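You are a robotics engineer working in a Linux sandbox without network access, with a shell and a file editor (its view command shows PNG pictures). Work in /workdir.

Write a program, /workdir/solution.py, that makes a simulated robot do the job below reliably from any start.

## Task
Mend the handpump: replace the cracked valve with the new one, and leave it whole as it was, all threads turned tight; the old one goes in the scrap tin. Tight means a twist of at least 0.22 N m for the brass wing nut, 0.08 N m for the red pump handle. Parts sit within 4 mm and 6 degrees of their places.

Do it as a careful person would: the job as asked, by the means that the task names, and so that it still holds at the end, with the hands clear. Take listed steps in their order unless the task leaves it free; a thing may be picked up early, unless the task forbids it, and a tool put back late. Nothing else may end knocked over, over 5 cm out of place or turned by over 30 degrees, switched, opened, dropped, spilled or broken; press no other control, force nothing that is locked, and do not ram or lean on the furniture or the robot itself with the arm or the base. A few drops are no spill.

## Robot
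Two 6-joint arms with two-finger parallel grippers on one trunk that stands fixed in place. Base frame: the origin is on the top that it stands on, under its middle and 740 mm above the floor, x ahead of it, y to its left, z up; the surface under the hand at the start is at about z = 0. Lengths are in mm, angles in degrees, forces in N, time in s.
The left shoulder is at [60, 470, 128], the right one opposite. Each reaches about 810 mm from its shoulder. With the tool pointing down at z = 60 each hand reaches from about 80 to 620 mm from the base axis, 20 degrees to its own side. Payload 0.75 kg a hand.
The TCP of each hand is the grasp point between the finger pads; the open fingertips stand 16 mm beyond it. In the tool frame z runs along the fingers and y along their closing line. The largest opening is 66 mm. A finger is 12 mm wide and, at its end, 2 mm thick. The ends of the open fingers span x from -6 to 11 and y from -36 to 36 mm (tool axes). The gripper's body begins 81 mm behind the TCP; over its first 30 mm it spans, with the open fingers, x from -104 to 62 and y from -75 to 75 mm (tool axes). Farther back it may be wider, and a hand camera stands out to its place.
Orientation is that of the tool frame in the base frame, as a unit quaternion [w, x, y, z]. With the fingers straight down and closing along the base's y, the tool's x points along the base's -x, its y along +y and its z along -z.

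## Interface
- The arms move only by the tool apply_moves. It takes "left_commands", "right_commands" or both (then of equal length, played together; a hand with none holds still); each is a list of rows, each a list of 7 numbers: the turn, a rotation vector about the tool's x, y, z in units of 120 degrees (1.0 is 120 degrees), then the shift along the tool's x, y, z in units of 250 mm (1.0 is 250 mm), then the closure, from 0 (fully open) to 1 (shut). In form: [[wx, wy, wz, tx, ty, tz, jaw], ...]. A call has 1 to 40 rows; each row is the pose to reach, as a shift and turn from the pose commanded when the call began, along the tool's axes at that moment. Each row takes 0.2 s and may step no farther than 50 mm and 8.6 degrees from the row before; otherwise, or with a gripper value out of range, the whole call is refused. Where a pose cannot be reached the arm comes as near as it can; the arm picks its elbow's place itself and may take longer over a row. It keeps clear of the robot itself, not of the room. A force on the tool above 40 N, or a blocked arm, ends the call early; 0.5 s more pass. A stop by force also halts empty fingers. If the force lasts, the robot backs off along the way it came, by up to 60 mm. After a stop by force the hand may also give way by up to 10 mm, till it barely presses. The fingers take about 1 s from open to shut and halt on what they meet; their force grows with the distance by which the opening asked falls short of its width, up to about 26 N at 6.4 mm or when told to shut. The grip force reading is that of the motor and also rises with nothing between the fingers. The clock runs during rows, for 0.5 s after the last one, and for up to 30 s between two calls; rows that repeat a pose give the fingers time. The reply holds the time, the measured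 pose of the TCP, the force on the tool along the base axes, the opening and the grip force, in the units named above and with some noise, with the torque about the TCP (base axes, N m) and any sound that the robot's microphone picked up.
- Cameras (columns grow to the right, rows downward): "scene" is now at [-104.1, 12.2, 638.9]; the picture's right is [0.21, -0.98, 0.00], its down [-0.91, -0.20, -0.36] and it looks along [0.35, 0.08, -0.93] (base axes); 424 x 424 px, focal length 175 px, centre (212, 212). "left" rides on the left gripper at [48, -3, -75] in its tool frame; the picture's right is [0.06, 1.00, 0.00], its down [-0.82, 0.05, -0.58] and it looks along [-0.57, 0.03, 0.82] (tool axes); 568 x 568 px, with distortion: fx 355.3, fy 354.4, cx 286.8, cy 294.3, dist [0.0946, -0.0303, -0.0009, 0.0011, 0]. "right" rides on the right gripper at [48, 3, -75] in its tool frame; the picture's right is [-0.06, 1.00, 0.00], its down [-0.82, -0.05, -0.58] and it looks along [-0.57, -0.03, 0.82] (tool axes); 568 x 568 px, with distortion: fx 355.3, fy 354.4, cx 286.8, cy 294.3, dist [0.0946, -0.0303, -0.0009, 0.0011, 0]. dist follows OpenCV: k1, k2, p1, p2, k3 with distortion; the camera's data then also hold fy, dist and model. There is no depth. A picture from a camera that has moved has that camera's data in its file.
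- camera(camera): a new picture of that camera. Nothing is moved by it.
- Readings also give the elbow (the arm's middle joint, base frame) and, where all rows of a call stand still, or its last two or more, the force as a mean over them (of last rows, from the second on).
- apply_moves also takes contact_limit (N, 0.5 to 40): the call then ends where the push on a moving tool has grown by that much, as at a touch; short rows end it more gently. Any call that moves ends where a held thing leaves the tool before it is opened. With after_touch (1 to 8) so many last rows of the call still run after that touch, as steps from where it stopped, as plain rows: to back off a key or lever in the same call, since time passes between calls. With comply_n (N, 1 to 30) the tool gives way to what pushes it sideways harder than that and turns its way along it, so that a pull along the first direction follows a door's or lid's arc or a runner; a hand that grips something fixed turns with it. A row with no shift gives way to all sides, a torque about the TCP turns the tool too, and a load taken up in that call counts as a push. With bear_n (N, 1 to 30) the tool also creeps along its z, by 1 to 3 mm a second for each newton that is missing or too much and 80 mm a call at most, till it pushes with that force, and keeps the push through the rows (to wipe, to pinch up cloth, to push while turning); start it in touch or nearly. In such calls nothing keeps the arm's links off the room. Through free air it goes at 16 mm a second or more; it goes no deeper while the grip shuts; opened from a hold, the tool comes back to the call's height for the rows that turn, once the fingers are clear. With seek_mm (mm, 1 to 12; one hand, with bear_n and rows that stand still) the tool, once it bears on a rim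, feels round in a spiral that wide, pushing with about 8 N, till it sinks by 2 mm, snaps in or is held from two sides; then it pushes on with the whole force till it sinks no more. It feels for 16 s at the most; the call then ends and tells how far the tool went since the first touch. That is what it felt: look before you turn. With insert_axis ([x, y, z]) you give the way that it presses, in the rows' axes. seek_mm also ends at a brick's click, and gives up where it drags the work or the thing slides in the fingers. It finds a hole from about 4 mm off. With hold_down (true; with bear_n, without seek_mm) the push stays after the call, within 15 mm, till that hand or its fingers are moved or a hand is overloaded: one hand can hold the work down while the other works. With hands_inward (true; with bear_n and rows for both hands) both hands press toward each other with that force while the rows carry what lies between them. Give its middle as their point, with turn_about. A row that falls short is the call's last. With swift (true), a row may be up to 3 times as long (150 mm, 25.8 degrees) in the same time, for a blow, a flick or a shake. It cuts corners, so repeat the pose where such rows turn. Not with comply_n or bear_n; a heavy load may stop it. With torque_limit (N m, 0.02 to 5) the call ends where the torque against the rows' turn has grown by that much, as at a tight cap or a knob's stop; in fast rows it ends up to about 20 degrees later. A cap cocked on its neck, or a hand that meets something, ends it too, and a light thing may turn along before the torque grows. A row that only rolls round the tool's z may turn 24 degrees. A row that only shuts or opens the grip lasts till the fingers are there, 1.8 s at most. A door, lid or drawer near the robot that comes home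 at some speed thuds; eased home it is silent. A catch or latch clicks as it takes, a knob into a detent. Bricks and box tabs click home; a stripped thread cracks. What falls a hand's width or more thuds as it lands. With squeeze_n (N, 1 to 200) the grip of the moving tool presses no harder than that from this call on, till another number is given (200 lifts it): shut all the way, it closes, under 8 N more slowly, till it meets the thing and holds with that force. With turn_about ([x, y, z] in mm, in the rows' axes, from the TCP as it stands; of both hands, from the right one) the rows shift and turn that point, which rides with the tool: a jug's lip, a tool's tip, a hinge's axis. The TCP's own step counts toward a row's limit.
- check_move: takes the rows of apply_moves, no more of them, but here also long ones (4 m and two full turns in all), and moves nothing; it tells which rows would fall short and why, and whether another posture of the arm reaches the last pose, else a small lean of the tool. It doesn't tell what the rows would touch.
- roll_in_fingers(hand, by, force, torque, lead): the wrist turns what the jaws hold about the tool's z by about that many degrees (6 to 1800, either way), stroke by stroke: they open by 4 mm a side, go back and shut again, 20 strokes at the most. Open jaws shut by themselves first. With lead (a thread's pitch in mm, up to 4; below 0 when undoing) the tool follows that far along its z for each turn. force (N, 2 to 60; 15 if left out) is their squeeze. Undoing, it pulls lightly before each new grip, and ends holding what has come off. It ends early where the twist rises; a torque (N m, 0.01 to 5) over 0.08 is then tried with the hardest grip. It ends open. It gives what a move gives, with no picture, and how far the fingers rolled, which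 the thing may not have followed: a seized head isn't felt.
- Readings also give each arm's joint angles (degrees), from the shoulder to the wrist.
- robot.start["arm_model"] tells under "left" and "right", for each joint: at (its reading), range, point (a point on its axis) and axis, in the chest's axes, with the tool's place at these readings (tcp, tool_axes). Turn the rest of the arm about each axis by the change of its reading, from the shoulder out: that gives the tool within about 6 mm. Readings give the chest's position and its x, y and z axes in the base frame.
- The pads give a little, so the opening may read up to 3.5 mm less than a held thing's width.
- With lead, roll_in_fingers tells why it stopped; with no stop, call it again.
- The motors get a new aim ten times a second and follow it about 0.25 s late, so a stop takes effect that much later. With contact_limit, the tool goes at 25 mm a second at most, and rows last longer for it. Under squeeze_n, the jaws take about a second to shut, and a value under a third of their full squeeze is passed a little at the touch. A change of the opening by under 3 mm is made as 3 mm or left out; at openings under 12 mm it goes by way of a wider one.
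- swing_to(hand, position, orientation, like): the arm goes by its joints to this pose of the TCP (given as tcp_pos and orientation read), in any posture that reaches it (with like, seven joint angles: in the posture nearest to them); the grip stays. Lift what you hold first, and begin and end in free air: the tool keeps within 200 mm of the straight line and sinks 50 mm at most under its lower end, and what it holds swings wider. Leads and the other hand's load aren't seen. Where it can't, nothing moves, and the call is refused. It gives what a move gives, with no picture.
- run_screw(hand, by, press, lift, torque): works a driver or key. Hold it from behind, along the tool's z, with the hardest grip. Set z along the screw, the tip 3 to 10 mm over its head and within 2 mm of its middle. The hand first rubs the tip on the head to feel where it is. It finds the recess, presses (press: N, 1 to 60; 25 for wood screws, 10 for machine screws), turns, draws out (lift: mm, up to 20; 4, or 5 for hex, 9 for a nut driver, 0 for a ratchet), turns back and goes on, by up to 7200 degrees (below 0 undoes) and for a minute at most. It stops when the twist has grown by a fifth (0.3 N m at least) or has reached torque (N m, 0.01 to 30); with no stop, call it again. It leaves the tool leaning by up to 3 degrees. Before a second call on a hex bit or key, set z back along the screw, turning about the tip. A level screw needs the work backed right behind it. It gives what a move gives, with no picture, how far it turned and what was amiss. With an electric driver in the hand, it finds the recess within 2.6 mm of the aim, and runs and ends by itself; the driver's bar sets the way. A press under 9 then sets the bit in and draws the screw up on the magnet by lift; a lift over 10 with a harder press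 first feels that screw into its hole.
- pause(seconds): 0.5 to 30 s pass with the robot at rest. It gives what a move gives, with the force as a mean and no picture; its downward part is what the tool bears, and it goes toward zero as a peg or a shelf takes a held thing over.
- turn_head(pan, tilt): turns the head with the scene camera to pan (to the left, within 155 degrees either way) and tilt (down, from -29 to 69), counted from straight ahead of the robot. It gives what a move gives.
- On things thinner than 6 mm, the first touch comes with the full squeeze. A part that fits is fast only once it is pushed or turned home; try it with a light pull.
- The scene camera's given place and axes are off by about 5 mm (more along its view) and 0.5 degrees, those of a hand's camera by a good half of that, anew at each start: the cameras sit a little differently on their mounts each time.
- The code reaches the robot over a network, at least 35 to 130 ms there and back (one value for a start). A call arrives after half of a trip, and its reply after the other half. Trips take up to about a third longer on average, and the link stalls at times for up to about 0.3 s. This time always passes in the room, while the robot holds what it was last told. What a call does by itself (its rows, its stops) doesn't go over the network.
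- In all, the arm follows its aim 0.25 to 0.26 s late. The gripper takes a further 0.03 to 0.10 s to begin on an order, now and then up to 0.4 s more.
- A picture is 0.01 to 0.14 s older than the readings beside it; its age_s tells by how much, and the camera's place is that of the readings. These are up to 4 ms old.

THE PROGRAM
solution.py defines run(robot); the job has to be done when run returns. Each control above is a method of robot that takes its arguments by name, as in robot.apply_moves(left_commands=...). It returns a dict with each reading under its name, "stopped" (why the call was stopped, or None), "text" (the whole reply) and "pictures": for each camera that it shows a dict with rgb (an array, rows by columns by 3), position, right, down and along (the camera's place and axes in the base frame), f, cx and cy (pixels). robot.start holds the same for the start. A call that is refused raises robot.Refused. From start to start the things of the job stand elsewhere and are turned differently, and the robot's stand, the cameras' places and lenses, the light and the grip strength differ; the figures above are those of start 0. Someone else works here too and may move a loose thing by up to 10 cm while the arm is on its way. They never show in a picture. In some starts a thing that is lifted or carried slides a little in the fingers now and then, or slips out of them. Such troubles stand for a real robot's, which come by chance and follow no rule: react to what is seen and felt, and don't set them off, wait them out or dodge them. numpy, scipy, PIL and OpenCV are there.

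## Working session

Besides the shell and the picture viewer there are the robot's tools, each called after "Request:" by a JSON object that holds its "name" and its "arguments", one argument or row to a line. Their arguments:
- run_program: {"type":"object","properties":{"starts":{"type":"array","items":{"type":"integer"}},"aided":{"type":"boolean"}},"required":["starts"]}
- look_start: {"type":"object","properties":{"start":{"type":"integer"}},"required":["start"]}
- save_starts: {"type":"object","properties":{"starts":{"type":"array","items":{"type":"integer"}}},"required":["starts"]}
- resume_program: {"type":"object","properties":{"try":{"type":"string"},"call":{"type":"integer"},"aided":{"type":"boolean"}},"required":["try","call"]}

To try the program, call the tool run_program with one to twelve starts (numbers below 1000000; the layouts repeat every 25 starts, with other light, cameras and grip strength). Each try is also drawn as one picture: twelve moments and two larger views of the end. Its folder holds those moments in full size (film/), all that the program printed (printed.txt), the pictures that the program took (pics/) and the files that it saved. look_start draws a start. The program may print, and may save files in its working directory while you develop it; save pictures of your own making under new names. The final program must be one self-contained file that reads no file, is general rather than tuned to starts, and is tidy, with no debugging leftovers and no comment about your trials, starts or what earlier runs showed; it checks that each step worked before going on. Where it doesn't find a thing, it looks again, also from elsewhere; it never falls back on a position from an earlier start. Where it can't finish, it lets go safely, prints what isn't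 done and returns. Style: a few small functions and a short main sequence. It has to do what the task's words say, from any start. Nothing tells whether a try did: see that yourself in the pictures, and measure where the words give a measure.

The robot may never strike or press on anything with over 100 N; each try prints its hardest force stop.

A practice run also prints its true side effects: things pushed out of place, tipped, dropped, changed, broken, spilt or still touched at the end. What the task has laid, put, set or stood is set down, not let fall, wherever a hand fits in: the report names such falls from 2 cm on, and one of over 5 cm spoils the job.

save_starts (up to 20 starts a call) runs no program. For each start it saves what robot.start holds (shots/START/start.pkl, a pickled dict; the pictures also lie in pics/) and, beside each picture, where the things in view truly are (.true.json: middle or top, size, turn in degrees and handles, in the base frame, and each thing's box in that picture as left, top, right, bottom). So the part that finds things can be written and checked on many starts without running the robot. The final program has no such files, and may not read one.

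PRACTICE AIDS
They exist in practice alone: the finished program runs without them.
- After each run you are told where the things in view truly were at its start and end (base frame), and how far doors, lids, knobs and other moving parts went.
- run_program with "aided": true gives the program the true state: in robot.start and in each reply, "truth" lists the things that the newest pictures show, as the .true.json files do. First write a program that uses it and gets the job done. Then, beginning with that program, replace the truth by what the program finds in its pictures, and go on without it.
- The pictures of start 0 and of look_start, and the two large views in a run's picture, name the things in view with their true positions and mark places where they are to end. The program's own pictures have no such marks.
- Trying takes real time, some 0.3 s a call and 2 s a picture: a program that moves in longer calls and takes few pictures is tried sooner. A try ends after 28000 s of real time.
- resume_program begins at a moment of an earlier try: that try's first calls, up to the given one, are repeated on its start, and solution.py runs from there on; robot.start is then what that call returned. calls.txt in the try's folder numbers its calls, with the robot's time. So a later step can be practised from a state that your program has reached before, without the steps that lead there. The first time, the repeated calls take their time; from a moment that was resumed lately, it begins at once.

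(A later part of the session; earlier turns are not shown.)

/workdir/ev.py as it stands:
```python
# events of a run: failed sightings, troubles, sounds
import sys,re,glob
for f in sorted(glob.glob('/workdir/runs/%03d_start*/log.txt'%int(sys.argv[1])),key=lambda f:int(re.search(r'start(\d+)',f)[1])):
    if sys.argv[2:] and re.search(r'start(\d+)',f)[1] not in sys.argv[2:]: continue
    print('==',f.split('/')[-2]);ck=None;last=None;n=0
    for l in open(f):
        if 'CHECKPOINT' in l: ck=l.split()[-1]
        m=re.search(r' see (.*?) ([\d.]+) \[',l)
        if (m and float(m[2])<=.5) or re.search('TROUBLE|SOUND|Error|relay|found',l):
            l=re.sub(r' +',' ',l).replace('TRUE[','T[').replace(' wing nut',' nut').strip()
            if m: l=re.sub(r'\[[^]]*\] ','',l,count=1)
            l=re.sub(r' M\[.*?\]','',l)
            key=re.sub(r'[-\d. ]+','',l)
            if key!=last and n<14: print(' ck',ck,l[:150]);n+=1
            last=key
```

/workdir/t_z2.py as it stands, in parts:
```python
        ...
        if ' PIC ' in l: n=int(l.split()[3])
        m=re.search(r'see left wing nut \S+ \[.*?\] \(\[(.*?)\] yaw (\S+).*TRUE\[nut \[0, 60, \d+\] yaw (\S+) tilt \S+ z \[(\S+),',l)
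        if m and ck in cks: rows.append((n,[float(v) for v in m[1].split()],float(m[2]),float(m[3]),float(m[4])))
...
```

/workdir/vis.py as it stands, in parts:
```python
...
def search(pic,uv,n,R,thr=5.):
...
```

Request:
{"name": "run_program", "arguments": {
  "starts": [3,17,0,13,9,5,10,21,2,1,4,23],
  "aided": true
}}

```text
start 3: the program ran to its end; ended at 2554 s after 1998 calls; force stops 0; side effects: none; picture: runs/031_start3/film.png
truly, at the start (base frame, mm): new valve middle [39.0, 303.0, 11.0], turned 21.0 degrees; pump barrel middle [105.0, 80.0, 85.0], turned -90.0 degrees; pump piston middle [130.0, 80.0, 130.0], turned -90.0 degrees; pump head plate middle [130.0, 80.0, 141.0], turned -90.0 degrees; brass wing nut middle [130.0, 140.0, 158.0], turned -90.0 degrees; brass wing nut middle [130.0, 20.0, 158.0], turned -90.0 degrees; red pump handle middle [130.0, 80.0, 215.0], turned -90.0 degrees; cis scrap top [113.0, -212.0, 4.0], turned -92.0 degrees; leaflet middle [433.0, 263.0, 133.0], turned -91.0 degrees; press ring middle [280.0, -160.0, 18.0], turned -98.0 degrees; scrap tin middle [113.0, -212.0, 15.0], turned -92.0 degrees
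truly, at the end (base frame, mm): new valve middle [39.0, 303.0, 11.0], turned 21.0 degrees; pump barrel middle [106.0, 78.0, 85.0], turned -90.0 degrees; pump piston middle [130.0, 78.0, 130.0], turned -111.0 degrees; pump head plate middle [129.0, 79.0, 141.0], turned -90.0 degrees; brass wing nut middle [130.0, 140.0, 159.0], turned -63.0 degrees; brass wing nut middle [130.0, 20.0, 159.0], turned 8.0 degrees; red pump handle middle [130.0, 78.0, 215.0], turned -111.0 degrees; cis scrap top [113.0, -212.0, 4.0], turned -92.0 degrees; press ring middle [280.0, -160.0, 18.0], turned -98.0 degrees; leaflet middle [433.0, 263.0, 133.0], turned -91.0 degrees; scrap tin middle [113.0, -212.0, 15.0], turned -92.0 degrees
t 2554.2

start 17: the program ran to its end; ended at 2327 s after 1701 calls; force stops 0; side effects: none; picture: runs/031_start17/film.png
truly, at the start (base frame, mm): new valve middle [85.0, 270.0, 11.0], turned 32.0 degrees; pump barrel middle [105.0, 80.0, 85.0], turned -90.0 degrees; pump piston middle [130.0, 80.0, 130.0], turned -90.0 degrees; pump head plate middle [130.0, 80.0, 141.0], turned -90.0 degrees; brass wing nut middle [130.0, 140.0, 158.0], turned -90.0 degrees; brass wing nut middle [130.0, 20.0, 158.0], turned -90.0 degrees; red pump handle middle [130.0, 80.0, 215.0], turned -90.0 degrees; cis scrap top [9.0, -186.0, 4.0], turned -72.0 degrees; leaflet middle [304.0, 339.0, 133.0], turned -98.0 degrees; press ring middle [280.0, -160.0, 18.0], turned -98.0 degrees
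truly, at the end (base frame, mm): new valve middle [85.0, 270.0, 11.0], turned 32.0 degrees; pump barrel middle [107.0, 79.0, 85.0], turned -90.0 degrees; pump piston middle [130.0, 80.0, 131.0], turned 38.0 degrees; pump head plate middle [129.0, 80.0, 141.0], turned -90.0 degrees; brass wing nut middle [130.0, 140.0, 158.0], turned -90.0 degrees; brass wing nut middle [130.0, 20.0, 159.0], turned 8.0 degrees; red pump handle middle [127.0, 79.0, 215.0], turned 38.0 degrees; cis scrap top [9.0, -186.0, 4.0], turned -72.0 degrees; leaflet middle [304.0, 339.0, 133.0], turned -98.0 degrees; press ring middle [280.0, -160.0, 18.0], turned -98.0 degrees
t 2327.4

start 0: the program ran to its end; ended at 3290 s after 2402 calls; force stops 0; side effects: none; picture: runs/031_start0/film.png
truly, at the start (base frame, mm): new valve middle [65.0, 251.0, 11.0], turned -73.0 degrees; pump barrel middle [105.0, 80.0, 85.0], turned -90.0 degrees; pump head plate middle [130.0, 80.0, 141.0], turned -90.0 degrees; brass wing nut middle [130.0, 140.0, 158.0], turned -90.0 degrees; brass wing nut middle [130.0, 20.0, 158.0], turned -90.0 degrees; red pump handle middle [130.0, 80.0, 215.0], turned -90.0 degrees; cis scrap top [20.0, -144.0, 4.0], turned -77.0 degrees; leaflet middle [411.0, 381.0, 133.0], turned -81.0 degrees; press ring middle [280.0, -160.0, 18.0], turned -98.0 degrees
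truly, at the end (base frame, mm): new valve middle [65.0, 251.0, 11.0], turned -73.0 degrees; pump barrel middle [105.0, 80.0, 85.0], turned -90.0 degrees; pump piston middle [130.0, 80.0, 130.0], turned -90.0 degrees; pump head plate middle [130.0, 80.0, 141.0], turned -90.0 degrees; brass wing nut middle [150.0, 289.0, 12.0], turned 60.0 degrees; brass wing nut middle [130.0, 20.0, 158.0], turned -90.0 degrees; red pump handle middle [130.0, 80.0, 215.0], turned -90.0 degrees; cis scrap top [20.0, -144.0, 4.0], turned -77.0 degrees; leaflet middle [411.0, 381.0, 133.0], turned -81.0 degrees; press ring middle [280.0, -160.0, 18.0], turned -98.0 degrees
t 3290.1

start 13: the program ran to its end; ended at 710 s after 517 calls; force stops 0; side effects: none; picture: runs/031_start13/film.png
truly, at the start (base frame, mm): new valve middle [35.0, 109.0, 11.0], turned 136.0 degrees; pump barrel middle [105.0, 80.0, 85.0], turned -90.0 degrees; pump piston middle [130.0, 80.0, 130.0], turned -90.0 degrees; pump head plate middle [130.0, 80.0, 141.0], turned -90.0 degrees; brass wing nut middle [130.0, 140.0, 158.0], turned -90.0 degrees; brass wing nut middle [130.0, 20.0, 158.0], turned -90.0 degrees; red pump handle middle [130.0, 80.0, 215.0], turned -90.0 degrees; cis scrap top [35.0, -218.0, 4.0], turned -80.0 degrees; leaflet middle [378.0, 382.0, 133.0], turned -79.0 degrees; press ring middle [280.0, -160.0, 18.0], turned -98.0 degrees
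truly, at the end (base frame, mm): new valve middle [35.0, 109.0, 11.0], turned 136.0 degrees; pump barrel middle [105.0, 80.0, 85.0], turned -90.0 degrees; pump piston middle [131.0, 79.0, 131.0], turned -106.0 degrees; pump head plate middle [130.0, 80.0, 141.0], turned -91.0 degrees; brass wing nut middle [130.0, 140.0, 158.0], turned -90.0 degrees; brass wing nut middle [364.0, -244.0, 12.0], turned 79.0 degrees; red pump handle middle [130.0, 80.0, 215.0], turned -106.0 degrees; cis scrap top [35.0, -218.0, 4.0], turned -80.0 degrees; press ring middle [280.0, -160.0, 18.0], turned -98.0 degrees; leaflet middle [378.0, 382.0, 133.0], turned -79.0 degrees; scrap tin middle [35.0, -218.0, 15.0], turned -80.0 degrees
<run_path>.Slipped: the right wing nut slipped from the right hand
t 709.6

start 9: the program ran to its end; ended at 1416 s after 1046 calls; force stops 0; side effects: bam ring was pushed out of place; picture: runs/031_start9/film.png
truly, at the start (base frame, mm): new valve middle [16.0, 310.0, 11.0], turned -88.0 degrees; pump barrel middle [105.0, 80.0, 85.0], turned -90.0 degrees; pump piston middle [130.0, 80.0, 130.0], turned -90.0 degrees; pump head plate middle [130.0, 80.0, 141.0], turned -90.0 degrees; brass wing nut middle [130.0, 20.0, 158.0], turned -90.0 degrees; red pump handle middle [130.0, 80.0, 215.0], turned -90.0 degrees; cis scrap top [29.0, -156.0, 4.0], turned -88.0 degrees; leaflet middle [436.0, 411.0, 133.0], turned -80.0 degrees; press ring middle [280.0, -160.0, 18.0], turned -98.0 degrees
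truly, at the end (base frame, mm): new valve middle [16.0, 310.0, 11.0], turned -88.0 degrees; pump barrel middle [346.0, -77.0, 50.0], turned -14.0 degrees; pump piston middle [400.0, -296.0, 80.0], turned -65.0 degrees; pump head plate middle [400.0, -295.0, 30.0], turned -90.0 degrees; brass wing nut middle [131.0, 213.0, 12.0], turned -162.0 degrees; brass wing nut middle [432.0, -167.0, 12.0], turned 178.0 degrees; red pump handle middle [400.0, -296.0, 164.0], turned -65.0 degrees; cracked valve middle [130.0, 80.0, 41.0], turned -90.0 degrees; cis scrap top [29.0, -156.0, 4.0], turned -88.0 degrees; press ring middle [309.0, -202.0, 18.0], turned -96.0 degrees; leaflet middle [436.0, 411.0, 133.0], turned -80.0 degrees
t 1415.8

start 5: the program ran to its end; ended at 1229 s after 888 calls; force stops 0; side effects: none; picture: runs/031_start5/film.png
truly, at the start (base frame, mm): new valve middle [7.0, 229.0, 11.0], turned -55.0 degrees; pump barrel middle [105.0, 80.0, 85.0], turned -90.0 degrees; pump piston middle [130.0, 80.0, 130.0], turned -90.0 degrees; pump head plate middle [130.0, 80.0, 141.0], turned -90.0 degrees; brass wing nut middle [130.0, 140.0, 158.0], turned -90.0 degrees; brass wing nut middle [130.0, 20.0, 158.0], turned -90.0 degrees; red pump handle middle [130.0, 80.0, 215.0], turned -90.0 degrees; cis scrap top [49.0, -147.0, 4.0], turned -77.0 degrees; leaflet middle [302.0, 281.0, 133.0], turned -92.0 degrees; press ring middle [280.0, -160.0, 18.0], turned -98.0 degrees
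truly, at the end (base frame, mm): new valve middle [7.0, 229.0, 11.0], turned -55.0 degrees; pump barrel middle [106.0, 82.0, 85.0], turned -90.0 degrees; pump piston middle [132.0, 81.0, 130.0], turned -59.0 degrees; pump head plate middle [131.0, 80.0, 141.0], turned -90.0 degrees; brass wing nut middle [101.0, 215.0, 12.0], turned -112.0 degrees; brass wing nut middle [432.0, -166.0, 12.0], turned 180.0 degrees; red pump handle middle [131.0, 81.0, 215.0], turned -59.0 degrees; cis scrap top [49.0, -147.0, 4.0], turned -77.0 degrees; leaflet middle [302.0, 281.0, 133.0], turned -92.0 degrees; press ring middle [280.0, -160.0, 18.0], turned -98.0 degrees
Stopped: the piston was not found. Not done: lift out the piston and the plate, lift off the barrel, take out the cracked valve, put the cracked valve in the tin, fit the new valve, fit the barrel, fit the piston and the plate, turn the handle clear of the studs, screw on the left wing nut, screw on the right wing nut, tighten the right wing nut, tighten the left wing nut, leave the handle as it was.
t 1228.6

start 10: the program ran to its end; ended at 2549 s after 1944 calls; force stops 0; side effects: none; picture: runs/031_start10/film.png
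truly, at the start (base frame, mm): new valve middle [102.0, 193.0, 11.0], turned 76.0 degrees; pump barrel middle [105.0, 80.0, 85.0], turned -90.0 degrees; pump head plate middle [130.0, 80.0, 141.0], turned -90.0 degrees; brass wing nut middle [130.0, 20.0, 158.0], turned -90.0 degrees; red pump handle middle [130.0, 80.0, 215.0], turned -90.0 degrees; cis scrap top [45.0, -156.0, 4.0], turned -98.0 degrees; leaflet middle [337.0, 254.0, 133.0], turned -104.0 degrees; press ring middle [280.0, -160.0, 18.0], turned -98.0 degrees
truly, at the end (base frame, mm): pump barrel middle [105.0, 79.0, 85.0], turned -89.0 degrees; pump piston middle [129.0, 80.0, 130.0], turned -90.0 degrees; pump head plate middle [129.0, 81.0, 141.0], turned -90.0 degrees; brass wing nut middle [130.0, 140.0, 158.0], turned -116.0 degrees; brass wing nut middle [130.0, 20.0, 158.0], turned -135.0 degrees; red pump handle middle [129.0, 80.0, 215.0], turned -90.0 degrees; cracked valve middle [44.0, -155.0, 15.0], turned 59.0 degrees; cis scrap top [45.0, -156.0, 4.0], turned -98.0 degrees; leaflet middle [337.0, 254.0, 133.0], turned -104.0 degrees; press ring middle [280.0, -160.0, 18.0], turned -98.0 degrees
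t 2549.4

start 21: the program ran to its end; ended at 2901 s after 2175 calls; force stops 0; side effects: none; picture: runs/031_start21/film.png
truly, at the start (base frame, mm): pump barrel middle [105.0, 80.0, 85.0], turned -90.0 degrees; pump head plate middle [130.0, 80.0, 141.0], turned -90.0 degrees; leaflet middle [351.0, 331.0, 133.0], turned -93.0 degrees; scrap tin middle [139.0, -256.0, 15.0], turned -113.0 degrees; press ring middle [280.0, -160.0, 18.0], turned -98.0 degrees
truly, at the end (base frame, mm): pump barrel middle [106.0, 79.0, 85.0], turned -89.0 degrees; pump piston middle [130.0, 79.0, 131.0], turned -93.0 degrees; pump head plate middle [131.0, 79.0, 141.0], turned -90.0 degrees; brass wing nut middle [130.0, 140.0, 159.0], turned 70.0 degrees; brass wing nut middle [130.0, 20.0, 158.0], turned 168.0 degrees; red pump handle middle [130.0, 79.0, 215.0], turned -93.0 degrees; cracked valve middle [130.0, -258.0, 15.0], turned 13.0 degrees; cis scrap top [139.0, -256.0, 4.0], turned -113.0 degrees; leaflet middle [351.0, 331.0, 133.0], turned -93.0 degrees; scrap tin middle [139.0, -256.0, 15.0], turned -113.0 degrees; press ring middle [280.0, -160.0, 18.0], turned -98.0 degrees
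Stopped: the left wing nut does not come tight. Not done: tighten the left wing nut, leave the handle as it was.
t 2901.1

start 2: the program ran to its end; ended at 2203 s after 1703 calls; force stops 0; side effects: none; picture: runs/031_start2/film.png
truly, at the start (base frame, mm): new valve middle [0.0, 225.0, 11.0], turned -49.0 degrees; pump barrel middle [105.0, 80.0, 85.0], turned -90.0 degrees; pump head plate middle [130.0, 80.0, 141.0], turned -90.0 degrees; red pump handle middle [130.0, 80.0, 215.0], turned -90.0 degrees; cis scrap top [96.0, -277.0, 4.0], turned -72.0 degrees; leaflet middle [341.0, 326.0, 133.0], turned -103.0 degrees; scrap tin middle [96.0, -277.0, 15.0], turned -72.0 degrees; press ring middle [280.0, -160.0, 18.0], turned -98.0 degrees
truly, at the end (base frame, mm): pump barrel middle [105.0, 79.0, 85.0], turned -88.0 degrees; pump piston middle [129.0, 80.0, 130.0], turned -91.0 degrees; pump head plate middle [130.0, 81.0, 141.0], turned -89.0 degrees; brass wing nut middle [130.0, 140.0, 158.0], turned -112.0 degrees; brass wing nut middle [130.0, 20.0, 158.0], turned 137.0 degrees; red pump handle middle [129.0, 80.0, 215.0], turned -91.0 degrees; cracked valve middle [97.0, -273.0, 15.0], turned 110.0 degrees; cis scrap top [96.0, -277.0, 4.0], turned -72.0 degrees; leaflet middle [341.0, 326.0, 133.0], turned -103.0 degrees; press ring middle [280.0, -160.0, 18.0], turned -98.0 degrees; scrap tin middle [96.0, -277.0, 15.0], turned -72.0 degrees
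t 2203.3

start 1: the program ran to its end; ended at 2253 s after 1675 calls; force stops 0; side effects: none; picture: runs/031_start1/film.png
truly, at the start (base frame, mm): new valve middle [237.0, 150.0, 11.0], turned 8.0 degrees; pump barrel middle [105.0, 80.0, 85.0], turned -90.0 degrees; pump head plate middle [130.0, 80.0, 141.0], turned -90.0 degrees; brass wing nut middle [130.0, 140.0, 158.0], turned -90.0 degrees; brass wing nut middle [130.0, 20.0, 158.0], turned -90.0 degrees; red pump handle middle [130.0, 80.0, 215.0], turned -90.0 degrees; cis scrap top [93.0, -214.0, 4.0], turned -55.0 degrees; leaflet middle [427.0, 285.0, 133.0], turned -93.0 degrees; press ring middle [280.0, -160.0, 18.0], turned -98.0 degrees
truly, at the end (base frame, mm): pump barrel middle [105.0, 81.0, 85.0], turned -89.0 degrees; pump piston middle [130.0, 81.0, 130.0], turned -90.0 degrees; pump head plate middle [131.0, 81.0, 141.0], turned -90.0 degrees; brass wing nut middle [130.0, 140.0, 158.0], turned -112.0 degrees; brass wing nut middle [130.0, 20.0, 158.0], turned -138.0 degrees; red pump handle middle [130.0, 81.0, 215.0], turned -90.0 degrees; cracked valve middle [95.0, -215.0, 15.0], turned 29.0 degrees; cis scrap top [93.0, -214.0, 4.0], turned -55.0 degrees; leaflet middle [427.0, 285.0, 133.0], turned -93.0 degrees; press ring middle [280.0, -160.0, 18.0], turned -98.0 degrees; scrap tin middle [93.0, -214.0, 15.0], turned -55.0 degrees
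t 2252.8

start 4: the program ran to its end; ended at 3104 s after 2411 calls; force stops 0; side effects: none; picture: runs/031_start4/film.png
truly, at the start (base frame, mm): new valve middle [234.0, 86.0, 11.0], turned -13.0 degrees; pump barrel middle [105.0, 80.0, 85.0], turned -90.0 degrees; pump head plate middle [130.0, 80.0, 141.0], turned -90.0 degrees; brass wing nut middle [130.0, 140.0, 158.0], turned -90.0 degrees; brass wing nut middle [130.0, 20.0, 158.0], turned -90.0 degrees; red pump handle middle [130.0, 80.0, 215.0], turned -90.0 degrees; cis scrap top [32.0, -209.0, 4.0], turned -79.0 degrees; leaflet middle [424.0, 366.0, 133.0], turned -84.0 degrees; press ring middle [280.0, -160.0, 18.0], turned -98.0 degrees
truly, at the end (base frame, mm): pump barrel middle [105.0, 79.0, 85.0], turned -89.0 degrees; pump piston middle [131.0, 79.0, 131.0], turned -91.0 degrees; pump head plate middle [131.0, 80.0, 141.0], turned -91.0 degrees; brass wing nut middle [130.0, 140.0, 159.0], turned 38.0 degrees; brass wing nut middle [130.0, 20.0, 158.0], turned 146.0 degrees; red pump handle middle [132.0, 79.0, 215.0], turned -91.0 degrees; cracked valve middle [30.0, -205.0, 15.0], turned 100.0 degrees; cis scrap top [32.0, -209.0, 4.0], turned -79.0 degrees; leaflet middle [424.0, 366.0, 133.0], turned -84.0 degrees; press ring middle [280.0, -160.0, 18.0], turned -98.0 degrees; scrap tin middle [32.0, -209.0, 15.0], turned -79.0 degrees
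t 3103.8

start 23: the program ran to its end; ended at 2477 s after 2042 calls; force stops 0; side effects: none; picture: runs/031_start23/film.png
truly, at the start (base frame, mm): pump barrel middle [105.0, 80.0, 85.0], turned -90.0 degrees; pump head plate middle [130.0, 80.0, 141.0], turned -90.0 degrees; leaflet middle [384.0, 265.0, 133.0], turned -100.0 degrees; scrap tin middle [141.0, -258.0, 15.0], turned -66.0 degrees; press ring middle [280.0, -160.0, 18.0], turned -98.0 degrees
truly, at the end (base frame, mm): pump barrel middle [106.0, 75.0, 85.0], turned -79.0 degrees; pump piston middle [130.0, 78.0, 131.0], turned -90.0 degrees; pump head plate middle [131.0, 79.0, 141.0], turned -91.0 degrees; brass wing nut middle [130.0, 140.0, 159.0], turned -109.0 degrees; brass wing nut middle [130.0, 20.0, 158.0], turned 156.0 degrees; red pump handle middle [130.0, 78.0, 215.0], turned -90.0 degrees; cracked valve middle [140.0, -255.0, 15.0], turned 31.0 degrees; cis scrap top [141.0, -258.0, 4.0], turned -66.0 degrees; leaflet middle [384.0, 265.0, 133.0], turned -100.0 degrees; scrap tin middle [141.0, -258.0, 15.0], turned -66.0 degrees; press ring middle [280.0, -160.0, 18.0], turned -98.0 degrees
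t 2476.7
```

```bash
cd /workdir && python3 ev.py 31 10 2 1 4 23 21 5 | cut -c1-170; for s in 10 2 1 4 23 21; do echo -n "$s: "; grep -E "CHECKPOINT|END" runs/031_start$s/log.txt | awk '{printf "%s=%d ", $4, $1}'; echo; done
```

```text
== 031_start1
== 031_start2
 ck 13 2108.7 c1613 TROUBLE the right nut does not come tight p[ 176.3 -475.8 294.2] side -60 lean 11 F[0.8, -0.3, 0.1] w51.8/0.1
== 031_start4
 ck 9 1160.0 c891 TROUBLE the plate does not line up p[ 2.1 -0.8 311.5] side -65 lean 55 F[1.0, 0.5, -3.5] w17.0/33.3
 ck 14 2329.4 c1797 TROUBLE the left nut does not come tight p[ 0.5 248.7 301.1] side 50 lean 10 F[0.3, 0.1, 0.5] w52.0/0.0
== 031_start5
 ck 1 611.1 c425 TROUBLE the right nut is not to be seen on its stud p[ 2.3 -72. 177.8] side -80 lean 48 F[0.5, 3.4, 0.4] w51.8/0.0
 ck 1 879.5 c623 TROUBLE the right nut slipped from the right hand p[ 300.1 -254.7 44.5] side -90 lean 48 F[0.3, 0.5, 1.0] w0.0/23.7
 ck 1 887.5 c627 found right nut ([ 298.7 -249.5 -0.1] yaw -0.5 tilt 0.0) T[nut [301, -249, 12] yaw 179.0 tilt 0 z [0.0, 23.0]]
 ck 3 957.9 c678 TROUBLE the piston slipped from the right hand p[ 6. -0.2 349.1] side -66 lean 55 F[-0.4, 1.6, 1.6] w0.0/23.7
 ck 3 1005.8 c715 TROUBLE the piston was not found p[ 165.6 -480.8 298. ] side -61 lean 12 F[1.2, 0.1, 0.8] w59.5/0.2
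 ck 3 1014.0 c721 see piston 0.31 ([ 6.4 -1.8 172.7] yaw 19.2 tilt 0.3) T[piston [2, 1, 130] yaw -59.0 tilt 0 z [51.0, 210.0]]
 ck 3 1060.8 c758 TROUBLE the piston was not found p[ 165.6 -479.9 297.4] side -60 lean 12 F[1.1, 0.8, -0.3] w59.5/0.0
 ck 3 1069.0 c764 see piston 0.30 ([ 6.1 0.7 172.7] yaw 18.1 tilt 0.0) T[piston [2, 1, 130] yaw -59.0 tilt 0 z [51.0, 210.0]]
 ck 3 1115.4 c801 TROUBLE the piston was not found p[ 165.8 -479.9 297.1] side -60 lean 12 F[1.0, 0.1, 1.0] w59.5/0.0
 ck 3 1124.6 c808 see piston 0.26 ([ 5.5 -0.6 173.1] yaw 19.5 tilt 0.4) T[piston [2, 1, 130] yaw -59.0 tilt 0 z [51.0, 210.0]]
 ck 3 1169.8 c843 TROUBLE the piston was not found p[ 164.9 -479.8 299.1] side -61 lean 12 F[0.5, 0.0, 0.4] w59.5/0.1
 ck 3 1179.1 c850 see piston 0.34 ([ 5.8 0.2 172.8] yaw 18.7 tilt 0.1) T[piston [2, 1, 130] yaw -59.0 tilt 0 z [51.0, 210.0]]
 ck 3 1225.5 c886 TROUBLE the piston was not found p[ 165.5 -480.7 298.6] side -60 lean 12 F[1.4, 1.1, 0.7] w59.5/0.1
 ck 3 raise Trouble(f"the {part.name} was not found")
== 031_start10
== 031_start21
 ck 14 2163.0 c1636 TROUBLE the left nut does not come tight p[ 1.8 252.7 300.8] side 49 lean 10 F[0.0, -0.4, -0.3] w51.8/0.2
== 031_start23
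 ck 9 1143.1 c891 TROUBLE the piston is not in its seat p[ 2.6 -0.2 225.2] side -65 lean 57 F[-0.1, -0.9, -0.9] w60.2/0.0
 ck 11 1335.0 c1108 SOUND heard thud
 ck 11 1335.0 c1108 TROUBLE the left nut slipped from the left hand p[ 3.3 134. 251.5] side 20 lean 48 F[0.3, 0.1, -0.9] w0.0/21.3
 ck 11 1339.5 c1112 found left nut ([ -1.4 129.9 -0.1] yaw -4.2 tilt 0.0) T[nut [0, 130, 12] yaw 175.0 tilt 0 z [0.0, 23.0]]
 ck 12 1723.8 c1407 TROUBLE the right nut does not line up p[ 5.1 -60. 183.6] side 6 lean 48 F[-0.9, -2.9, -0.3] w38.8/29.9
10: 0=77 1=390 2=831 3=853 4=894 5=926 6=963 7=1008 8=1051 9=1100 10=1209 11=1230 12=1571 13=2378 14=2489 15=2531 real=2549 
2: 0=75 1=387 2=790 3=810 4=848 5=879 6=915 7=957 8=1044 9=1085 10=1160 11=1179 12=1470 13=1922 14=2147 15=2185 real=2203 
1: 0=80 1=386 2=785 3=807 4=847 5=882 6=922 7=968 8=1022 9=1109 10=1193 11=1213 12=1557 13=2143 14=2195 15=2232 real=2252 
4: 0=74 1=392 2=810 3=830 4=870 5=904 6=940 7=986 8=1033 9=1092 10=1288 11=1307 12=1604 13=2089 14=2113 15=3085 real=3103 
23: 0=75 1=376 2=760 3=779 4=814 5=847 6=885 7=926 8=1007 9=1061 10=1300 11=1318 12=1633 13=2346 14=2381 15=2457 real=2476 
21: 0=76 1=383 2=801 3=824 4=864 5=897 6=932 7=973 8=1018 9=1058 10=1135 11=1155 12=1482 13=1918 14=2007 real=2901 
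```

```bash
cd /workdir && ./lg 31 3 "break|CHECK" 200 t0 t2 | sed -E 's/ p\[[^]]*\] side [-0-9]+ lean [0-9]+//; s/F\[[^]]*\]//; s/M\[[^ ]+ [^ ]+ /Mz /; s/T\[nut \[[^]]*\]//' | awk '/CHECK/{print; next} {if ($4!=p) printf "\n%s %s: ", $4, $9; p=$4; printf "%s>%s(%s,%s) ", $5+0,$6+0,$8+0,$11+0}' | cut -c1-420
```

```text
73.6 c62 CHECKPOINT t0

left w38.9/33.1: 1.5>1.29(-0.37,-89) 3>2.77(-0.34,-87) 4.5>4.15(-0.36,-86) 6>5.64(-0.38,-85) 7.5>7.22(-0.38,-83) 9>8.93(-0.32,-82) 10.5>10.56(-0.3,-80) 12>11.95(-0.3,-79) 13.5>13.05(-0.27,-78) 15>14.77(-0.25,-76) 16.5>16.09(-0.27,-75) 18>17.82(-0.21,-73) 19.5>19.22(-0.2,-72) 21>20.74(-0.19,-70) 22.5>22.13(-0.2,-69) 24>23.8(-0.16,-67) 25.5>25.3(-0.18,-66) 27>26.83(-0.11,-64) 28.5>28(-0.12,-63) 
right w16.6/33.1: 1.5>1.57(-0.05,-90) 3>2.98(-0.09,-90) 4.5>4.48(-0.08,-90) 6>6.17(0,-90) 7.5>7.44(0,-90) 9>9.21(-0.02,-90) 10.5>10.39(-0.14,-90) 12>11.86(-0.2,-90) 13.5>13.43(-0.3,-90) 15>14.86(-0.34,-89) 16.5>16.56(-0.2,-88) 18>17.94(-0.37,-87) 19.5>19.32(-0.36,-85) 21>20.84(-0.34,-84) 22.5>22.49(-0.32,-82) 24>23.96(-0.28,-81) 25.5>25.62(-0.29,-79) 27>27.11(-0.29,-78) 28.5>28.56(-0.25,-77) 1299.9 c1015 CHECKPOINT t
1.5>1.29(-0.06,-13) 3>2.95(-0.06,-12) 4.5>4.76(-0.04,-10) 6>5.8(-0.12,-9) 7.5>7.9(-0.05,-7) 9>8.93(-0.05,-6) 10.5>10.43(-0.06,-4) 12>11.46(-0.09,-3) 13.5>13.41(-0.07,-2) 15>14.86(-0.12,0) 16.5>-343.39(-0.04,2) 18>-342.05(-0.02,3) 19.5>-340.25(-0.05,5) 21>-338.85(-0.06,6) 22.5>-337.19(-0.06,8) 
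left w38.9/32.5: 1.5>1.17(-0.37,-89) 3>2.54(-0.37,-88) 4.5>3.93(-0.38,-86) 6>5.88(-0.37,-84) 7.5>6.9(-0.37,-83) 9>8.59(-0.33,-82) 10.5>9.98(-0.28,-80) 12>11.86(-0.26,-79) 13.5>13.22(-0.29,-77) 15>15.03(-0.21,-75) 16.5>16.43(-0.25,-74) 18>18.06(-0.2,-72) 19.5>19.71(-0.22,-71) 21>21.09(-0.18,-69) 22.5>22.09(-0.2,-68) 24>24.2(-0.15,-66) 25.5>25.43(-0.11,-65) 27>26.81(-0.13,-64) 28.5>28.56(-0.12,-62) 1.5>1.35(-0.38,-89) 
right w16.8/33.2: 1.5>0.99(-0.09,-12) 3>3.1(-0.02,-10) 4.5>4.5(-0.07,-9) 6>6.04(-0.02,-7) 7.5>7.68(-0.05,-6) 9>9.03(-0.08,-4) 10.5>10.52(-0.05,-3) 12>11.91(-0.03,-2) 13.5>-346.28(-0.03,0) 15>-345(-0.03,1) 16.5>-343.24(-0.04,3) 18>-341.95(-0.02,4) 19.5>-340.15(-0.01,6) 21>-338.66(-0.01,8) 
```

```bash
cd /workdir && cat > st.py <<'E'
# strokes digest: st.py run start from_ck to_ck
import sys,re
r,s=int(sys.argv[1]),sys.argv[2];on=False;line='';gapv=None;see=None;T=''
num=r'(-?[\d.]+)'
def ty(l):
    m=re.search(r'yaw (\S+) tilt (\S+) z \[(\S+),',l.split('TRUE')[-1]);return '%s/%s%s'%(m[1][:-2],m[3][:-2],'t'+m[2] if m[2]!='0' else '') if m else ''
def mz(l): return re.search(r'M\[.*, (\S+)\] w',l)[1]
out=[]
for l in open('runs/%03d_start%s/log.txt'%(r,s)):
    if 'CHECKPOINT' in l:
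        c=l.split()[-1]
        if c==sys.argv[3]: on=True
        if c==sys.argv[4]: break
    if not on: continue
    t=l.split()[0] if l.strip() else ''
    if ' gap ' in l: gapv=float(l.split()[-1])
    elif ' see ' in l and 'nut' in l: see=re.search(r'yaw (\S+)',l)[1]
    elif ' grip ' in l and 'nut' in l: out.append('%s %s gap%.1f seen%.0f T%s side%s w%s '%(t.split('.')[0],l.split()[3][0],gapv or 0,float(see),ty(l),re.search(r'side (\S+)',l)[1],re.search(r' w([\d.]+)/',l)[1]))
    elif 'STOP' in l and out: out[-1]+='STOP(%s s%s M%s T%s) '%('tq' if 'torque' in l or 'twist' in l else l.split('STOP')[1][18:40],re.search(r'side (\S+)',l)[1],mz(l),ty(l))
    elif '  tighten' in l: out[-1]+='%.0f:%.0f,'%(100*float(mz(l)),float(ty(l).split('/')[0])) if 'D' in sys.argv else '%.0f,'%(100*float(mz(l)))
    elif ' turned ' in l: out[-1]+=' ->s%s M%s w%s'%(re.search(r'side (\S+)',l)[1],mz(l),re.search(r' w([\d.]+)/',l)[1])
    elif re.search('STEP|TROUBLE|CHECKP|GAVE|on stud',l): out.append(re.sub(r' +',' ',l.strip())[:90])
a=[int(x) for x in sys.argv[5:] if x!='D']
print('\n'.join(x[:230] for x in (out[a[0]:a[1] if a[1:] else None] if a else out)))
E
python3 st.py 31 3 t0 t1 12 52
```

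```text
241 r gap0.9 seen6 T-176/148 side-80 w38.6  ->s8 M-0.07 w38.6
247.6 c208 STEP screw on the left wing nut
263 l gap1.9 seen-172 T7/148 side95 w38.9  ->s2 M0.09 w38.9
275 l gap1.4 seen96 T-86/148 side95 w16.8  ->s2 M0.03 w16.8
286 l gap1.2 seen2 T-178/148 side92 w38.9  ->s2 M0.06 w38.9
296 l gap0.8 seen-88 T92/148 side91 w16.8  ->s1 M0.07 w16.8
317.5 c249 STEP screw on the right wing nut
333 r gap2.3 seen93 T-88/148 side3 w38.9  ->s-80 M0.04 w38.9
345 r gap1.0 seen10 T-171/148 side8 w16.8  ->s-81 M0.07 w16.8
366.1 c274 STEP tighten the right wing nut
376 r gap1.8 seen-78 T102/148 side8 w38.9  ->s-81 M0.06 w38.9
390 r gap1.2 seen-166 T13/147 side8 w16.8  ->s-81 M0.06 w16.6
399 r gap0.0 seen110 T-69/147 side-70 w16.8  ->s-80 M0.15 w16.8
412 r gap0.0 seen109 T-72/147 side-70 w16.8 STOP(tq s-73 M-0.16 T-75/147) -7,21,21,15,17,15,9,15,9, ->s-84 M0.09 w16.6
433 r gap0.1 seen106 T-75/147 side-74 w16.8  ->s-80 M0.19 w16.8
446 r gap-0.0 seen106 T-75/147 side-74 w16.8  ->s-80 M0.18 w16.8
463 r gap0.1 seen106 T-75/147 side-74 w16.8  ->s9 M-0.02 w15.9
483 l gap0.5 seen-177 T4/147 side93 w38.9  ->s2 M0.37 w38.9
494.5 c372 TROUBLE the right wing nut does not come tight p[ 174.1 -484. 294.6] side -60 l
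511 r gap0.9 seen165 T-14/147 side-15 w16.8  ->s-80 M0.05 w16.6
534 r gap-0.6 seen112 T-69/147 side-68 w16.8 STOP(tq s-73 M-0.15 T-74/147) -1,20,20,16,19,10,9,11,13, ->s-85 M0.13 w16.6
554 r gap-0.1 seen107 T-74/147 side-73 w16.8  ->s-79 M0.16 w16.8
567 r gap0.0 seen106 T-75/147 side-74 w16.8 STOP(tq s-76 M-0.15 T-75/147) 17,16,13,13,18,9,9, ->s-85 M0.09 w16.6
585 r gap0.3 seen106 T-75/147 side-75 w16.8  ->s-80 M0.13 w16.8
602 r gap0.0 seen106 T-75/147 side-74 w16.8  ->s10 M-0.57 w15.6
621 l gap0.2 seen95 T-86/147 side96 w16.8 STOP(tq s71 M0.02 T-86/147) 6,28,33,31,36,47,72, ->s62 M0.48 w16.1
633.8 c477 TROUBLE the right wing nut does not come tight p[ 175.6 -476.1 297.6] side -60 
650 r gap0.9 seen166 T-13/147 side-14 w16.8  ->s-80 M0.15 w16.8
670 r gap-0.8 seen109 T-72/147 side-71 w16.8 STOP(tq s-74 M-0.2 T-73/147) 9,13,11,13,9,8,14,8, ->s-84 M0.08 w16.6
690 r gap-0.1 seen107 T-74/147 side-73 w16.8  ->s-80 M0.16 w16.8
703 r gap-0.0 seen106 T-75/147 side-74 w16.8 STOP(tq s-76 M-0.2 T-75/147) 15,19,18,13,12,8,13, ->s-86 M0.13 w16.6
721 r gap-0.1 seen106 T-75/147 side-74 w16.8  ->s-80 M0.14 w16.8
738 r gap-0.1 seen106 T-75/147 side-74 w16.8  ->s9 M-0.03 w15.9
758 l gap0.2 seen90 T-90/147 side90 w16.8 STOP(tq s67 M-0.17 T-90/147) 24,44,57, ->s64 M0.54 w16.1
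766.6 c579 TROUBLE the right wing nut does not come tight p[ 169.7 -481.2 295.7] side -59 
782 r gap0.7 seen166 T-13/147 side-14 w16.8  ->s-80 M0.09 w16.8
805 r gap-0.4 seen109 T-72/147 side-71 w16.8 STOP(tq s-73 M-0.16 T-74/147) -5,19,23,16,18,17,13,15,14, ->s-85 M0.14 w16.6
826 r gap-0.6 seen108 T-74/147 side-73 w16.8  ->s-80 M0.15 w16.8
839 r gap-0.1 seen107 T-74/147 side-73 w16.8  ->s-79 M0.12 w16.8
855 r gap-0.1 seen107 T-74/147 side-73 w16.8  ->s-80 M0.2 w16.8
```

```bash
cd /workdir && python3 st.py 31 1 11 15 | awk 'NR<6 || NR>21' | cut -c1-170
```

```text
1213.3 c908 CHECKPOINT 11
1225 l gap0.0 seen20 T-160/0 side19 w16.8 
1250.1 c938 on stud ([ 0.2 59.7 154.3] yaw 91.4 tilt 0.4) TRUE[nut [0, 60, 166] yaw -87.0 
1268 l gap7.4 seen21 T-158/154 side20 w16.8  ->s2 M0.08 w16.8
1278 l gap7.4 seen4 T-176/154 side94 w38.7  ->s1 M0.07 w38.7
1470 l gap2.1 seen-86 T93/149 side94 w16.8  ->s2 M0.08 w16.8
1481 l gap1.9 seen-178 T2/148 side92 w38.7  ->s2 M0.1 w38.7
1492 l gap1.6 seen93 T-88/148 side93 w16.8  ->s2 M0.04 w16.8
1504 l gap1.4 seen2 T-179/148 side93 w38.7  ->s2 M0.06 w38.7
1516 l gap1.0 seen-86 T91/148 side93 w16.8  ->s1 M0.11 w16.8
1537 l gap0.8 seen-177 T1/147 side93 w38.7  ->s2 M0.13 w38.7
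1557.5 c1121 CHECKPOINT 12
1574 r gap0.4 seen-4 T176/0 side-94 w38.7 
1613.4 c1167 on stud ([ 0.4 -60.4 154.4] yaw 93.0 tilt 0.1) TRUE[nut [0, -60, 166] yaw -92
1629 r gap8.1 seen-178 T-177/154 side2 w16.8  ->s-81 M0.06 w16.8
1640 r gap7.9 seen-80 T101/153 side8 w38.7  ->s-81 M0.03 w38.7
1653 r gap7.6 seen-167 T12/153 side9 w16.8  ->s-80 M0.02 w16.8
1663 r gap5.5 seen106 T-74/153 side-74 w16.8  ->s-80 M0.11 w16.8
1673 r gap7.1 seen100 T-79/153 side8 w38.7  ->s-81 M0.06 w38.7
1685 r gap6.5 seen11 T-168/153 side8 w16.8  ->s-80 M-0.04 w16.6
1701 r gap5.3 seen-72 T110/152 side-72 w16.8  ->s-80 M0.1 w16.8
1710 r gap6.7 seen-80 T102/152 side8 w38.7  ->s-80 M0.07 w38.7
1722 r gap6.3 seen-168 T13/152 side8 w16.8  ->s-81 M-0.02 w15.9
1735 r gap4.4 seen116 T-62/152 side-64 w16.8  ->s-79 M0.09 w16.8
1746 r gap6.1 seen103 T-77/152 side7 w38.7  ->s-81 M0.03 w38.7
1759 r gap4.3 seen15 T-165/151 side8 w16.6  ->s-80 M0.0 w15.9
1771 r gap4.5 seen-63 T118/151 side-64 w16.8  ->s-80 M0.05 w16.8
1782 r gap4.1 seen-77 T102/151 side8 w38.7  ->s-80 M0.09 w38.7
1794 r gap3.8 seen-167 T14/151 side8 w16.6  ->s-81 M0.04 w15.9
1808 r gap3.8 seen119 T-60/151 side-62 w16.8  ->s-80 M0.06 w16.8
1835 r gap4.9 seen102 T-78/151 side8 w38.7  ->s-80 M0.06 w38.7
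1846 r gap3.1 seen14 T-167/150 side8 w16.8  ->s-80 M0.06 w15.9
1861 r gap3.0 seen-61 T120/150 side-61 w16.8  ->s-80 M0.09 w16.8
1871 r gap4.2 seen-78 T102/150 side8 w38.7  ->s-81 M0.04 w38.7
1883 r gap3.8 seen-166 T13/150 side8 w16.8  ->s-81 M-0.02 w16.4
1894 r gap2.1 seen110 T-69/149 side-70 w16.8  ->s-80 M0.06 w16.8
1907 r gap3.7 seen100 T-79/149 side8 w38.7  ->s-81 M0.02 w38.7
1919 r gap2.0 seen13 T-168/149 side8 w16.8  ->s-81 M-0.04 w16.0
1931 r gap2.0 seen-64 T118/149 side-64 w16.8  ->s-80 M0.05 w16.8
1942 r gap2.9 seen-78 T103/149 side8 w38.7  ->s-80 M0.07 w38.7
1956 r gap2.4 seen-165 T14/148 side8 w16.6  ->s-80 M0.01 w16.6
1966 r gap2.0 seen108 T-71/148 side-72 w16.8  ->s-80 M0.1 w16.8
1975 r gap2.5 seen100 T-79/148 side8 w38.7  ->s-81 M0.06 w38.7
1987 r gap2.0 seen13 T-168/148 side8 w16.8  ->s-80 M0.06 w16.8
1997 r gap-0.2 seen-75 T105/148 side-75 w16.8  ->s-80 M0.06 w16.8
2007 r gap1.8 seen-81 T100/148 side9 w38.7  ->s-79 M0.07 w38.7
2019 r gap1.4 seen-168 T11/147 side8 w16.8  ->s-81 M0.03 w16.8
2028 r gap-0.1 seen105 T-75/147 side-75 w16.8  ->s-80 M0.09 w16.8
2038 r gap1.1 seen100 T-79/147 side8 w38.7 STOP(tq s-34 M-0.06 T-120/147) 31,27,31,29,28,33,33,44,39,39,41,41,37,34,31,26,23,19,18,7,4,5,-6,-15,-15,-17,-20,-27,STOP((righ
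2084 r gap1.2 seen77 T-105/147 side-14 w38.9 STOP(tq s-18 M-0.04 T-110/147) 3,15,25,22,14,23,24,26,30,27,32,33,32,33,34,39,34,38,35,34,40,41,47,42,33,24,23,22,20,16,14,13
2133 r gap0.3 seen46 T-135/147 side-43 w38.7 STOP(tq s-45 M-0.34 T-135/147) 14,36,41,47,45,49, ->s-52 M0.12 w38.7
2143.4 c1575 CHECKPOINT 13
2155 r gap0.2 seen44 T-137/147 side-46 w38.7 STOP(tq s-48 M-0.35 T-137/147) 26,40,43,47,40,37,35,35,28,25,23,-14,5,3,-2,-7,-9,-10,-13,-20,-30, ->s-79 M-0.32 w33.4
2186 r gap-0.5 seen44 T-137/147 side-45 w38.7 STOP(tq s-47 M-0.33 T-137/147) 17,38,44,47,52, ->s-54 M0.1 w38.7
2195.4 c1626 CHECKPOINT 14
2211 l gap0.3 seen92 T-89/147 side93 w16.8 STOP(tq s65 M-0.11 T-92/147) 17,27,32,34,32,34,27,36,36,43,42,41,44,47,40,51, ->s41 M0.28 w16.1
```

```bash
cd /workdir && for s in 10 2 23; do echo == $s; python3 st.py 31 $s 13 15 | cut -c1-190; done
```

```text
== 10
2378.2 c1780 CHECKPOINT 13
2389 r gap0.2 seen48 T-133/147 side-42 w38.8 STOP(tq s-44 M-0.35 T-133/147) 33,38,40,45,33,38,29,27,18,24,17,-9,1,-6,-5,-5,-9,-17,-23,-22, ->s-74 M-0.23 w33.4
2419 r gap0.3 seen47 T-134/147 side-43 w38.8 STOP(tq s-48 M-0.25 T-134/147) 21,45,40,34,27,20,23,24,15,14,11,2,-17,-14,-16,-18,-21,-27, ->s-75 M-0.31 w33.2
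2448 r gap0.3 seen49 T-133/147 side-41 w38.8 STOP(tq s-42 M-0.4 T-133/147) 18,36,42,43,47,42,42,38,32,30,26,24,19,-23,1,-3,-4,-8,-11,-14,-20,-22, ->s-75 M-0.23 w33.6
2482 r gap0.3 seen47 T-134/147 side-43 w38.8 STOP(tq s-45 M-0.31 T-134/147) 15,46,43,51, ->s-49 M0.07 w38.8
2489.7 c1892 CHECKPOINT 14
2505 l gap0.3 seen92 T-89/147 side92 w16.8 STOP(tq s68 M-0.11 T-89/147) 16,21,27,32,29,32,33,31,27,36,36,36,38,43,43,44,42,44,40,44,52, ->s37 M0.35 w16.0
== 2
1922.5 c1459 CHECKPOINT 13
1933 r gap0.5 seen102 T-78/147 side7 w38.8  ->s-81 M0.07 w38.8
1952 r gap0.2 seen14 T-167/147 side9 w16.8 STOP(tq s-66 M-0.02 T136/147) 4,23,24,26,25,29,24,29,33,34,30,38,36,34, ->s-84 M0.34 w16.0
1986 r gap-0.1 seen-58 T121/147 side-58 w16.8 STOP(tq s-60 M-0.22 T122/147) 3,21,15,18,15,14,14,12,8,4,-4,7,8,12,9,22,22,20, ->s-85 M0.2 w15.6
2013 r gap0.3 seen-59 T121/147 side-59 w16.8  ->s-80 M0.13 w15.8
2026 r gap-0.4 seen-61 T120/147 side-61 w16.8 STOP(tq s-63 M-0.23 T121/147) 12,20,17,11,13,11,14,9,6,-1,11,13,12,22,21,37, ->s-86 M0.37 w15.8
2050 r gap0.2 seen-60 T119/147 side-60 w16.8 STOP(tq s-62 M-0.25 T119/147) -14,20,22,13,17,10,12,12,5,7,3,0,9,9,17,21,28, ->s-85 M0.28 w15.8
2078 r gap0.6 seen-62 T118/147 side-62 w16.8  ->s9 M-0.04 w15.8
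2097 l gap0.3 seen-176 T2/147 side95 w38.8  ->s2 M0.22 w38.8
2108.7 c1613 TROUBLE the right wing nut does not come tight p[ 176.3 -475.8 294.2] side -6
2124 r gap0.1 seen-16 T164/147 side-16 w16.8 STOP(tq s-40 M-0.15 T163/147) 19,22,24,21,19,27,25,28,30,27,32,37,32,37,33,44,46,40,46,54, ->s-70 M0.38 w16.0
2147.8 c1650 CHECKPOINT 14
2164 l gap0.3 seen90 T-89/147 side90 w16.8 STOP(tq s68 M-0.24 T-89/147) 1,17,23,27,34,33,39,39,28,38,34,39,44,45,40,43,47,48,50, ->s41 M0.25 w16.0
== 23
2346.5 c1930 CHECKPOINT 13
2357 r gap0.2 seen12 T-167/147 side8 w16.8 STOP(tq s-24 M-0.05 T-180/147) 17,18,21,26,23,27,27,30,34,34,37,38,36,36,44,39,47,45,53, ->s-55 M0.48 w16.4
2381.7 c1963 CHECKPOINT 14
2399 l gap0.1 seen-176 T4/148 side94 w38.8 STOP(tq s22 M-0.21 T-66/147) -8,18,23,23,25,19,20,27,21,24,30,20,24,24,26,35,34,36, ->s-3 M0.36 w38.8
2436 l gap0.1 seen92 T-88/147 side92 w16.8 STOP(tq s68 M-0.12 T-89/147) 8,14,29,33,27,25,30,41,45,39,43,41,40,43,45,49, ->s45 M0.37 w16.0
```

```bash
cd /workdir && python3 st.py 31 21 13 15 0 13| cut -c1-170; echo; python3 st.py 31 4 13 15 0 12| cut -c1-170;  python3 st.py 31 4 13 15 | tail -12 | cut -c1-170
```

```text
1918.1 c1459 CHECKPOINT 13
1931 r gap0.7 seen-170 T11/147 side8 w16.8  ->s-81 M0.04 w16.8
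1953 r gap0.0 seen108 T-73/147 side-73 w16.8  ->s-80 M0.08 w16.8
1965 r gap0.3 seen99 T-80/147 side8 w38.8  ->s-81 M0.13 w38.8
1989 r gap0.5 seen12 T-167/147 side8 w16.8 STOP(tq s-9 M-0.16 T-167/147) -14,13,26,30,34,22,28,38,42,46,44,47,47,54, ->s-27 M0.08 w16.1
2007.7 c1518 CHECKPOINT 14
2024 l gap0.1 seen-83 T96/148 side95 w16.8 STOP(tq s40 M-0.03 T63/147) 19,22,20,21,18,20,24,19,22,22,22,26,20,25,19,22,20,26,23,27,25,23,23,28,18,27,25,30,25,25, ->s-4 M0
2073 l gap0.7 seen-161 T20/147 side19 w16.8  ->s3 M0.05 w16.1
2087 l gap-0.3 seen-159 T20/147 side21 w16.8  ->s2 M-0.02 w16.1
2102 l gap0.5 seen-161 T18/147 side19 w16.8  ->s2 M0.02 w16.1
2115 l gap0.4 seen-163 T18/147 side17 w16.8  ->s3 M0.02 w16.1
2132 l gap0.5 seen-162 T17/147 side18 w16.8  ->s96 M0.05 w16.8
2153 r gap0.7 seen-1 T-179/147 side-0 w16.8 STOP(tq s-23 M-0.07 T-180/147) 12,25,36,39,49, ->s-28 M0.22 w16.1

2089.6 c1595 CHECKPOINT 13
2100 r gap0.5 seen-28 T152/147 side-28 w16.8 STOP(tq s-53 M-0.07 T151/147) 22,35,33,45,46,55, ->s-62 M0.47 w16.1
2113.6 c1616 CHECKPOINT 14
2130 l gap0.3 seen9 T-170/148 side95 w38.6 STOP(tq s55 M-0.05 T150/148) 7,23,19,23,17,21,23,22,19,23,21,20,21,18,19,23,23,21,23,14,22,22,20,19,21,27,21,14,26,20,18,19,22,
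2181 l gap0.2 seen-87 T94/148 side93 w16.8 STOP(tq s68 M-0.09 T91/148) 25,22,25,26,31,27,31,25,30,32,26,27,29,30,29,37,30,32,33,32,37,35,34,35,35,38,38,30,36,34,38,31,35,
2237 l gap0.5 seen-160 T21/147 side20 w16.8  ->s2 M0.02 w15.9
2252 l gap0.5 seen-160 T21/147 side20 w16.8  ->s2 M0.02 w16.1
2267 l gap0.5 seen-161 T20/147 side19 w16.8  ->s2 M-0.03 w16.1
2282 l gap0.7 seen-162 T20/147 side19 w16.8  ->s3 M-0.05 w16.1
2300 l gap0.5 seen-161 T20/147 side18 w16.8  ->s95 M-0.16 w15.9
2321 r gap0.3 seen-31 T150/147 side-31 w16.8 STOP(tq s-55 M0.07 T150/147) 36,54, ->s-58 M0.28 w16.1
2329.4 c1797 TROUBLE the left wing nut does not come tight p[ 0.5 248.7 301.1] side 50 lea
2851 l gap0.4 seen-158 T22/147 side22 w16.8  ->s95 M-0.13 w15.9
2873 r gap0.4 seen-32 T148/147 side-32 w16.8 STOP(tq s-55 M-0.18 T148/147) 7,21,36,60, ->s-61 M0.45 w16.1
2882.8 c2236 TROUBLE the left wing nut does not come tight p[ 0.2 251.3 300.3] side 44 lea
2900 l gap0.0 seen-109 T70/147 side71 w16.8 STOP(tq s40 M-0.17 T61/147) 10,34,35,32,37,35,37,45,38,42,43,45,42,41,38,45,42,44,33,36,36,33,39,40,44,33,34,36,36, ->s-2 M0.3
2943 l gap0.5 seen-156 T23/147 side23 w16.8  ->s1 M0.1 w15.9
2958 l gap0.6 seen-159 T23/147 side21 w16.8  ->s2 M0.02 w15.9
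2973 l gap0.4 seen-159 T23/147 side21 w16.8  ->s2 M0.02 w15.9
2988 l gap0.5 seen-159 T22/147 side22 w16.8  ->s2 M0.13 w15.9
3006 l gap0.4 seen-158 T22/147 side22 w16.8  ->s96 M-0.12 w15.9
3027 r gap0.3 seen-33 T147/147 side-34 w16.8 STOP(tq s-55 M-0.28 T147/147) 19,33,37,47,63, ->s-61 M0.37 w16.1
3037.4 c2353 TROUBLE the left wing nut does not come tight p[ -0.4 249.4 300.2] side 48 le
3055 l gap-0.1 seen-109 T70/147 side71 w16.8 STOP(tq s47 M-0.02 T69/147) 25,33,34,31,31,34,35,40,37,36,41,39,40,41,42,39,44,39,43,46,47,44,45,50, ->s12 M0.31 w16.1
```

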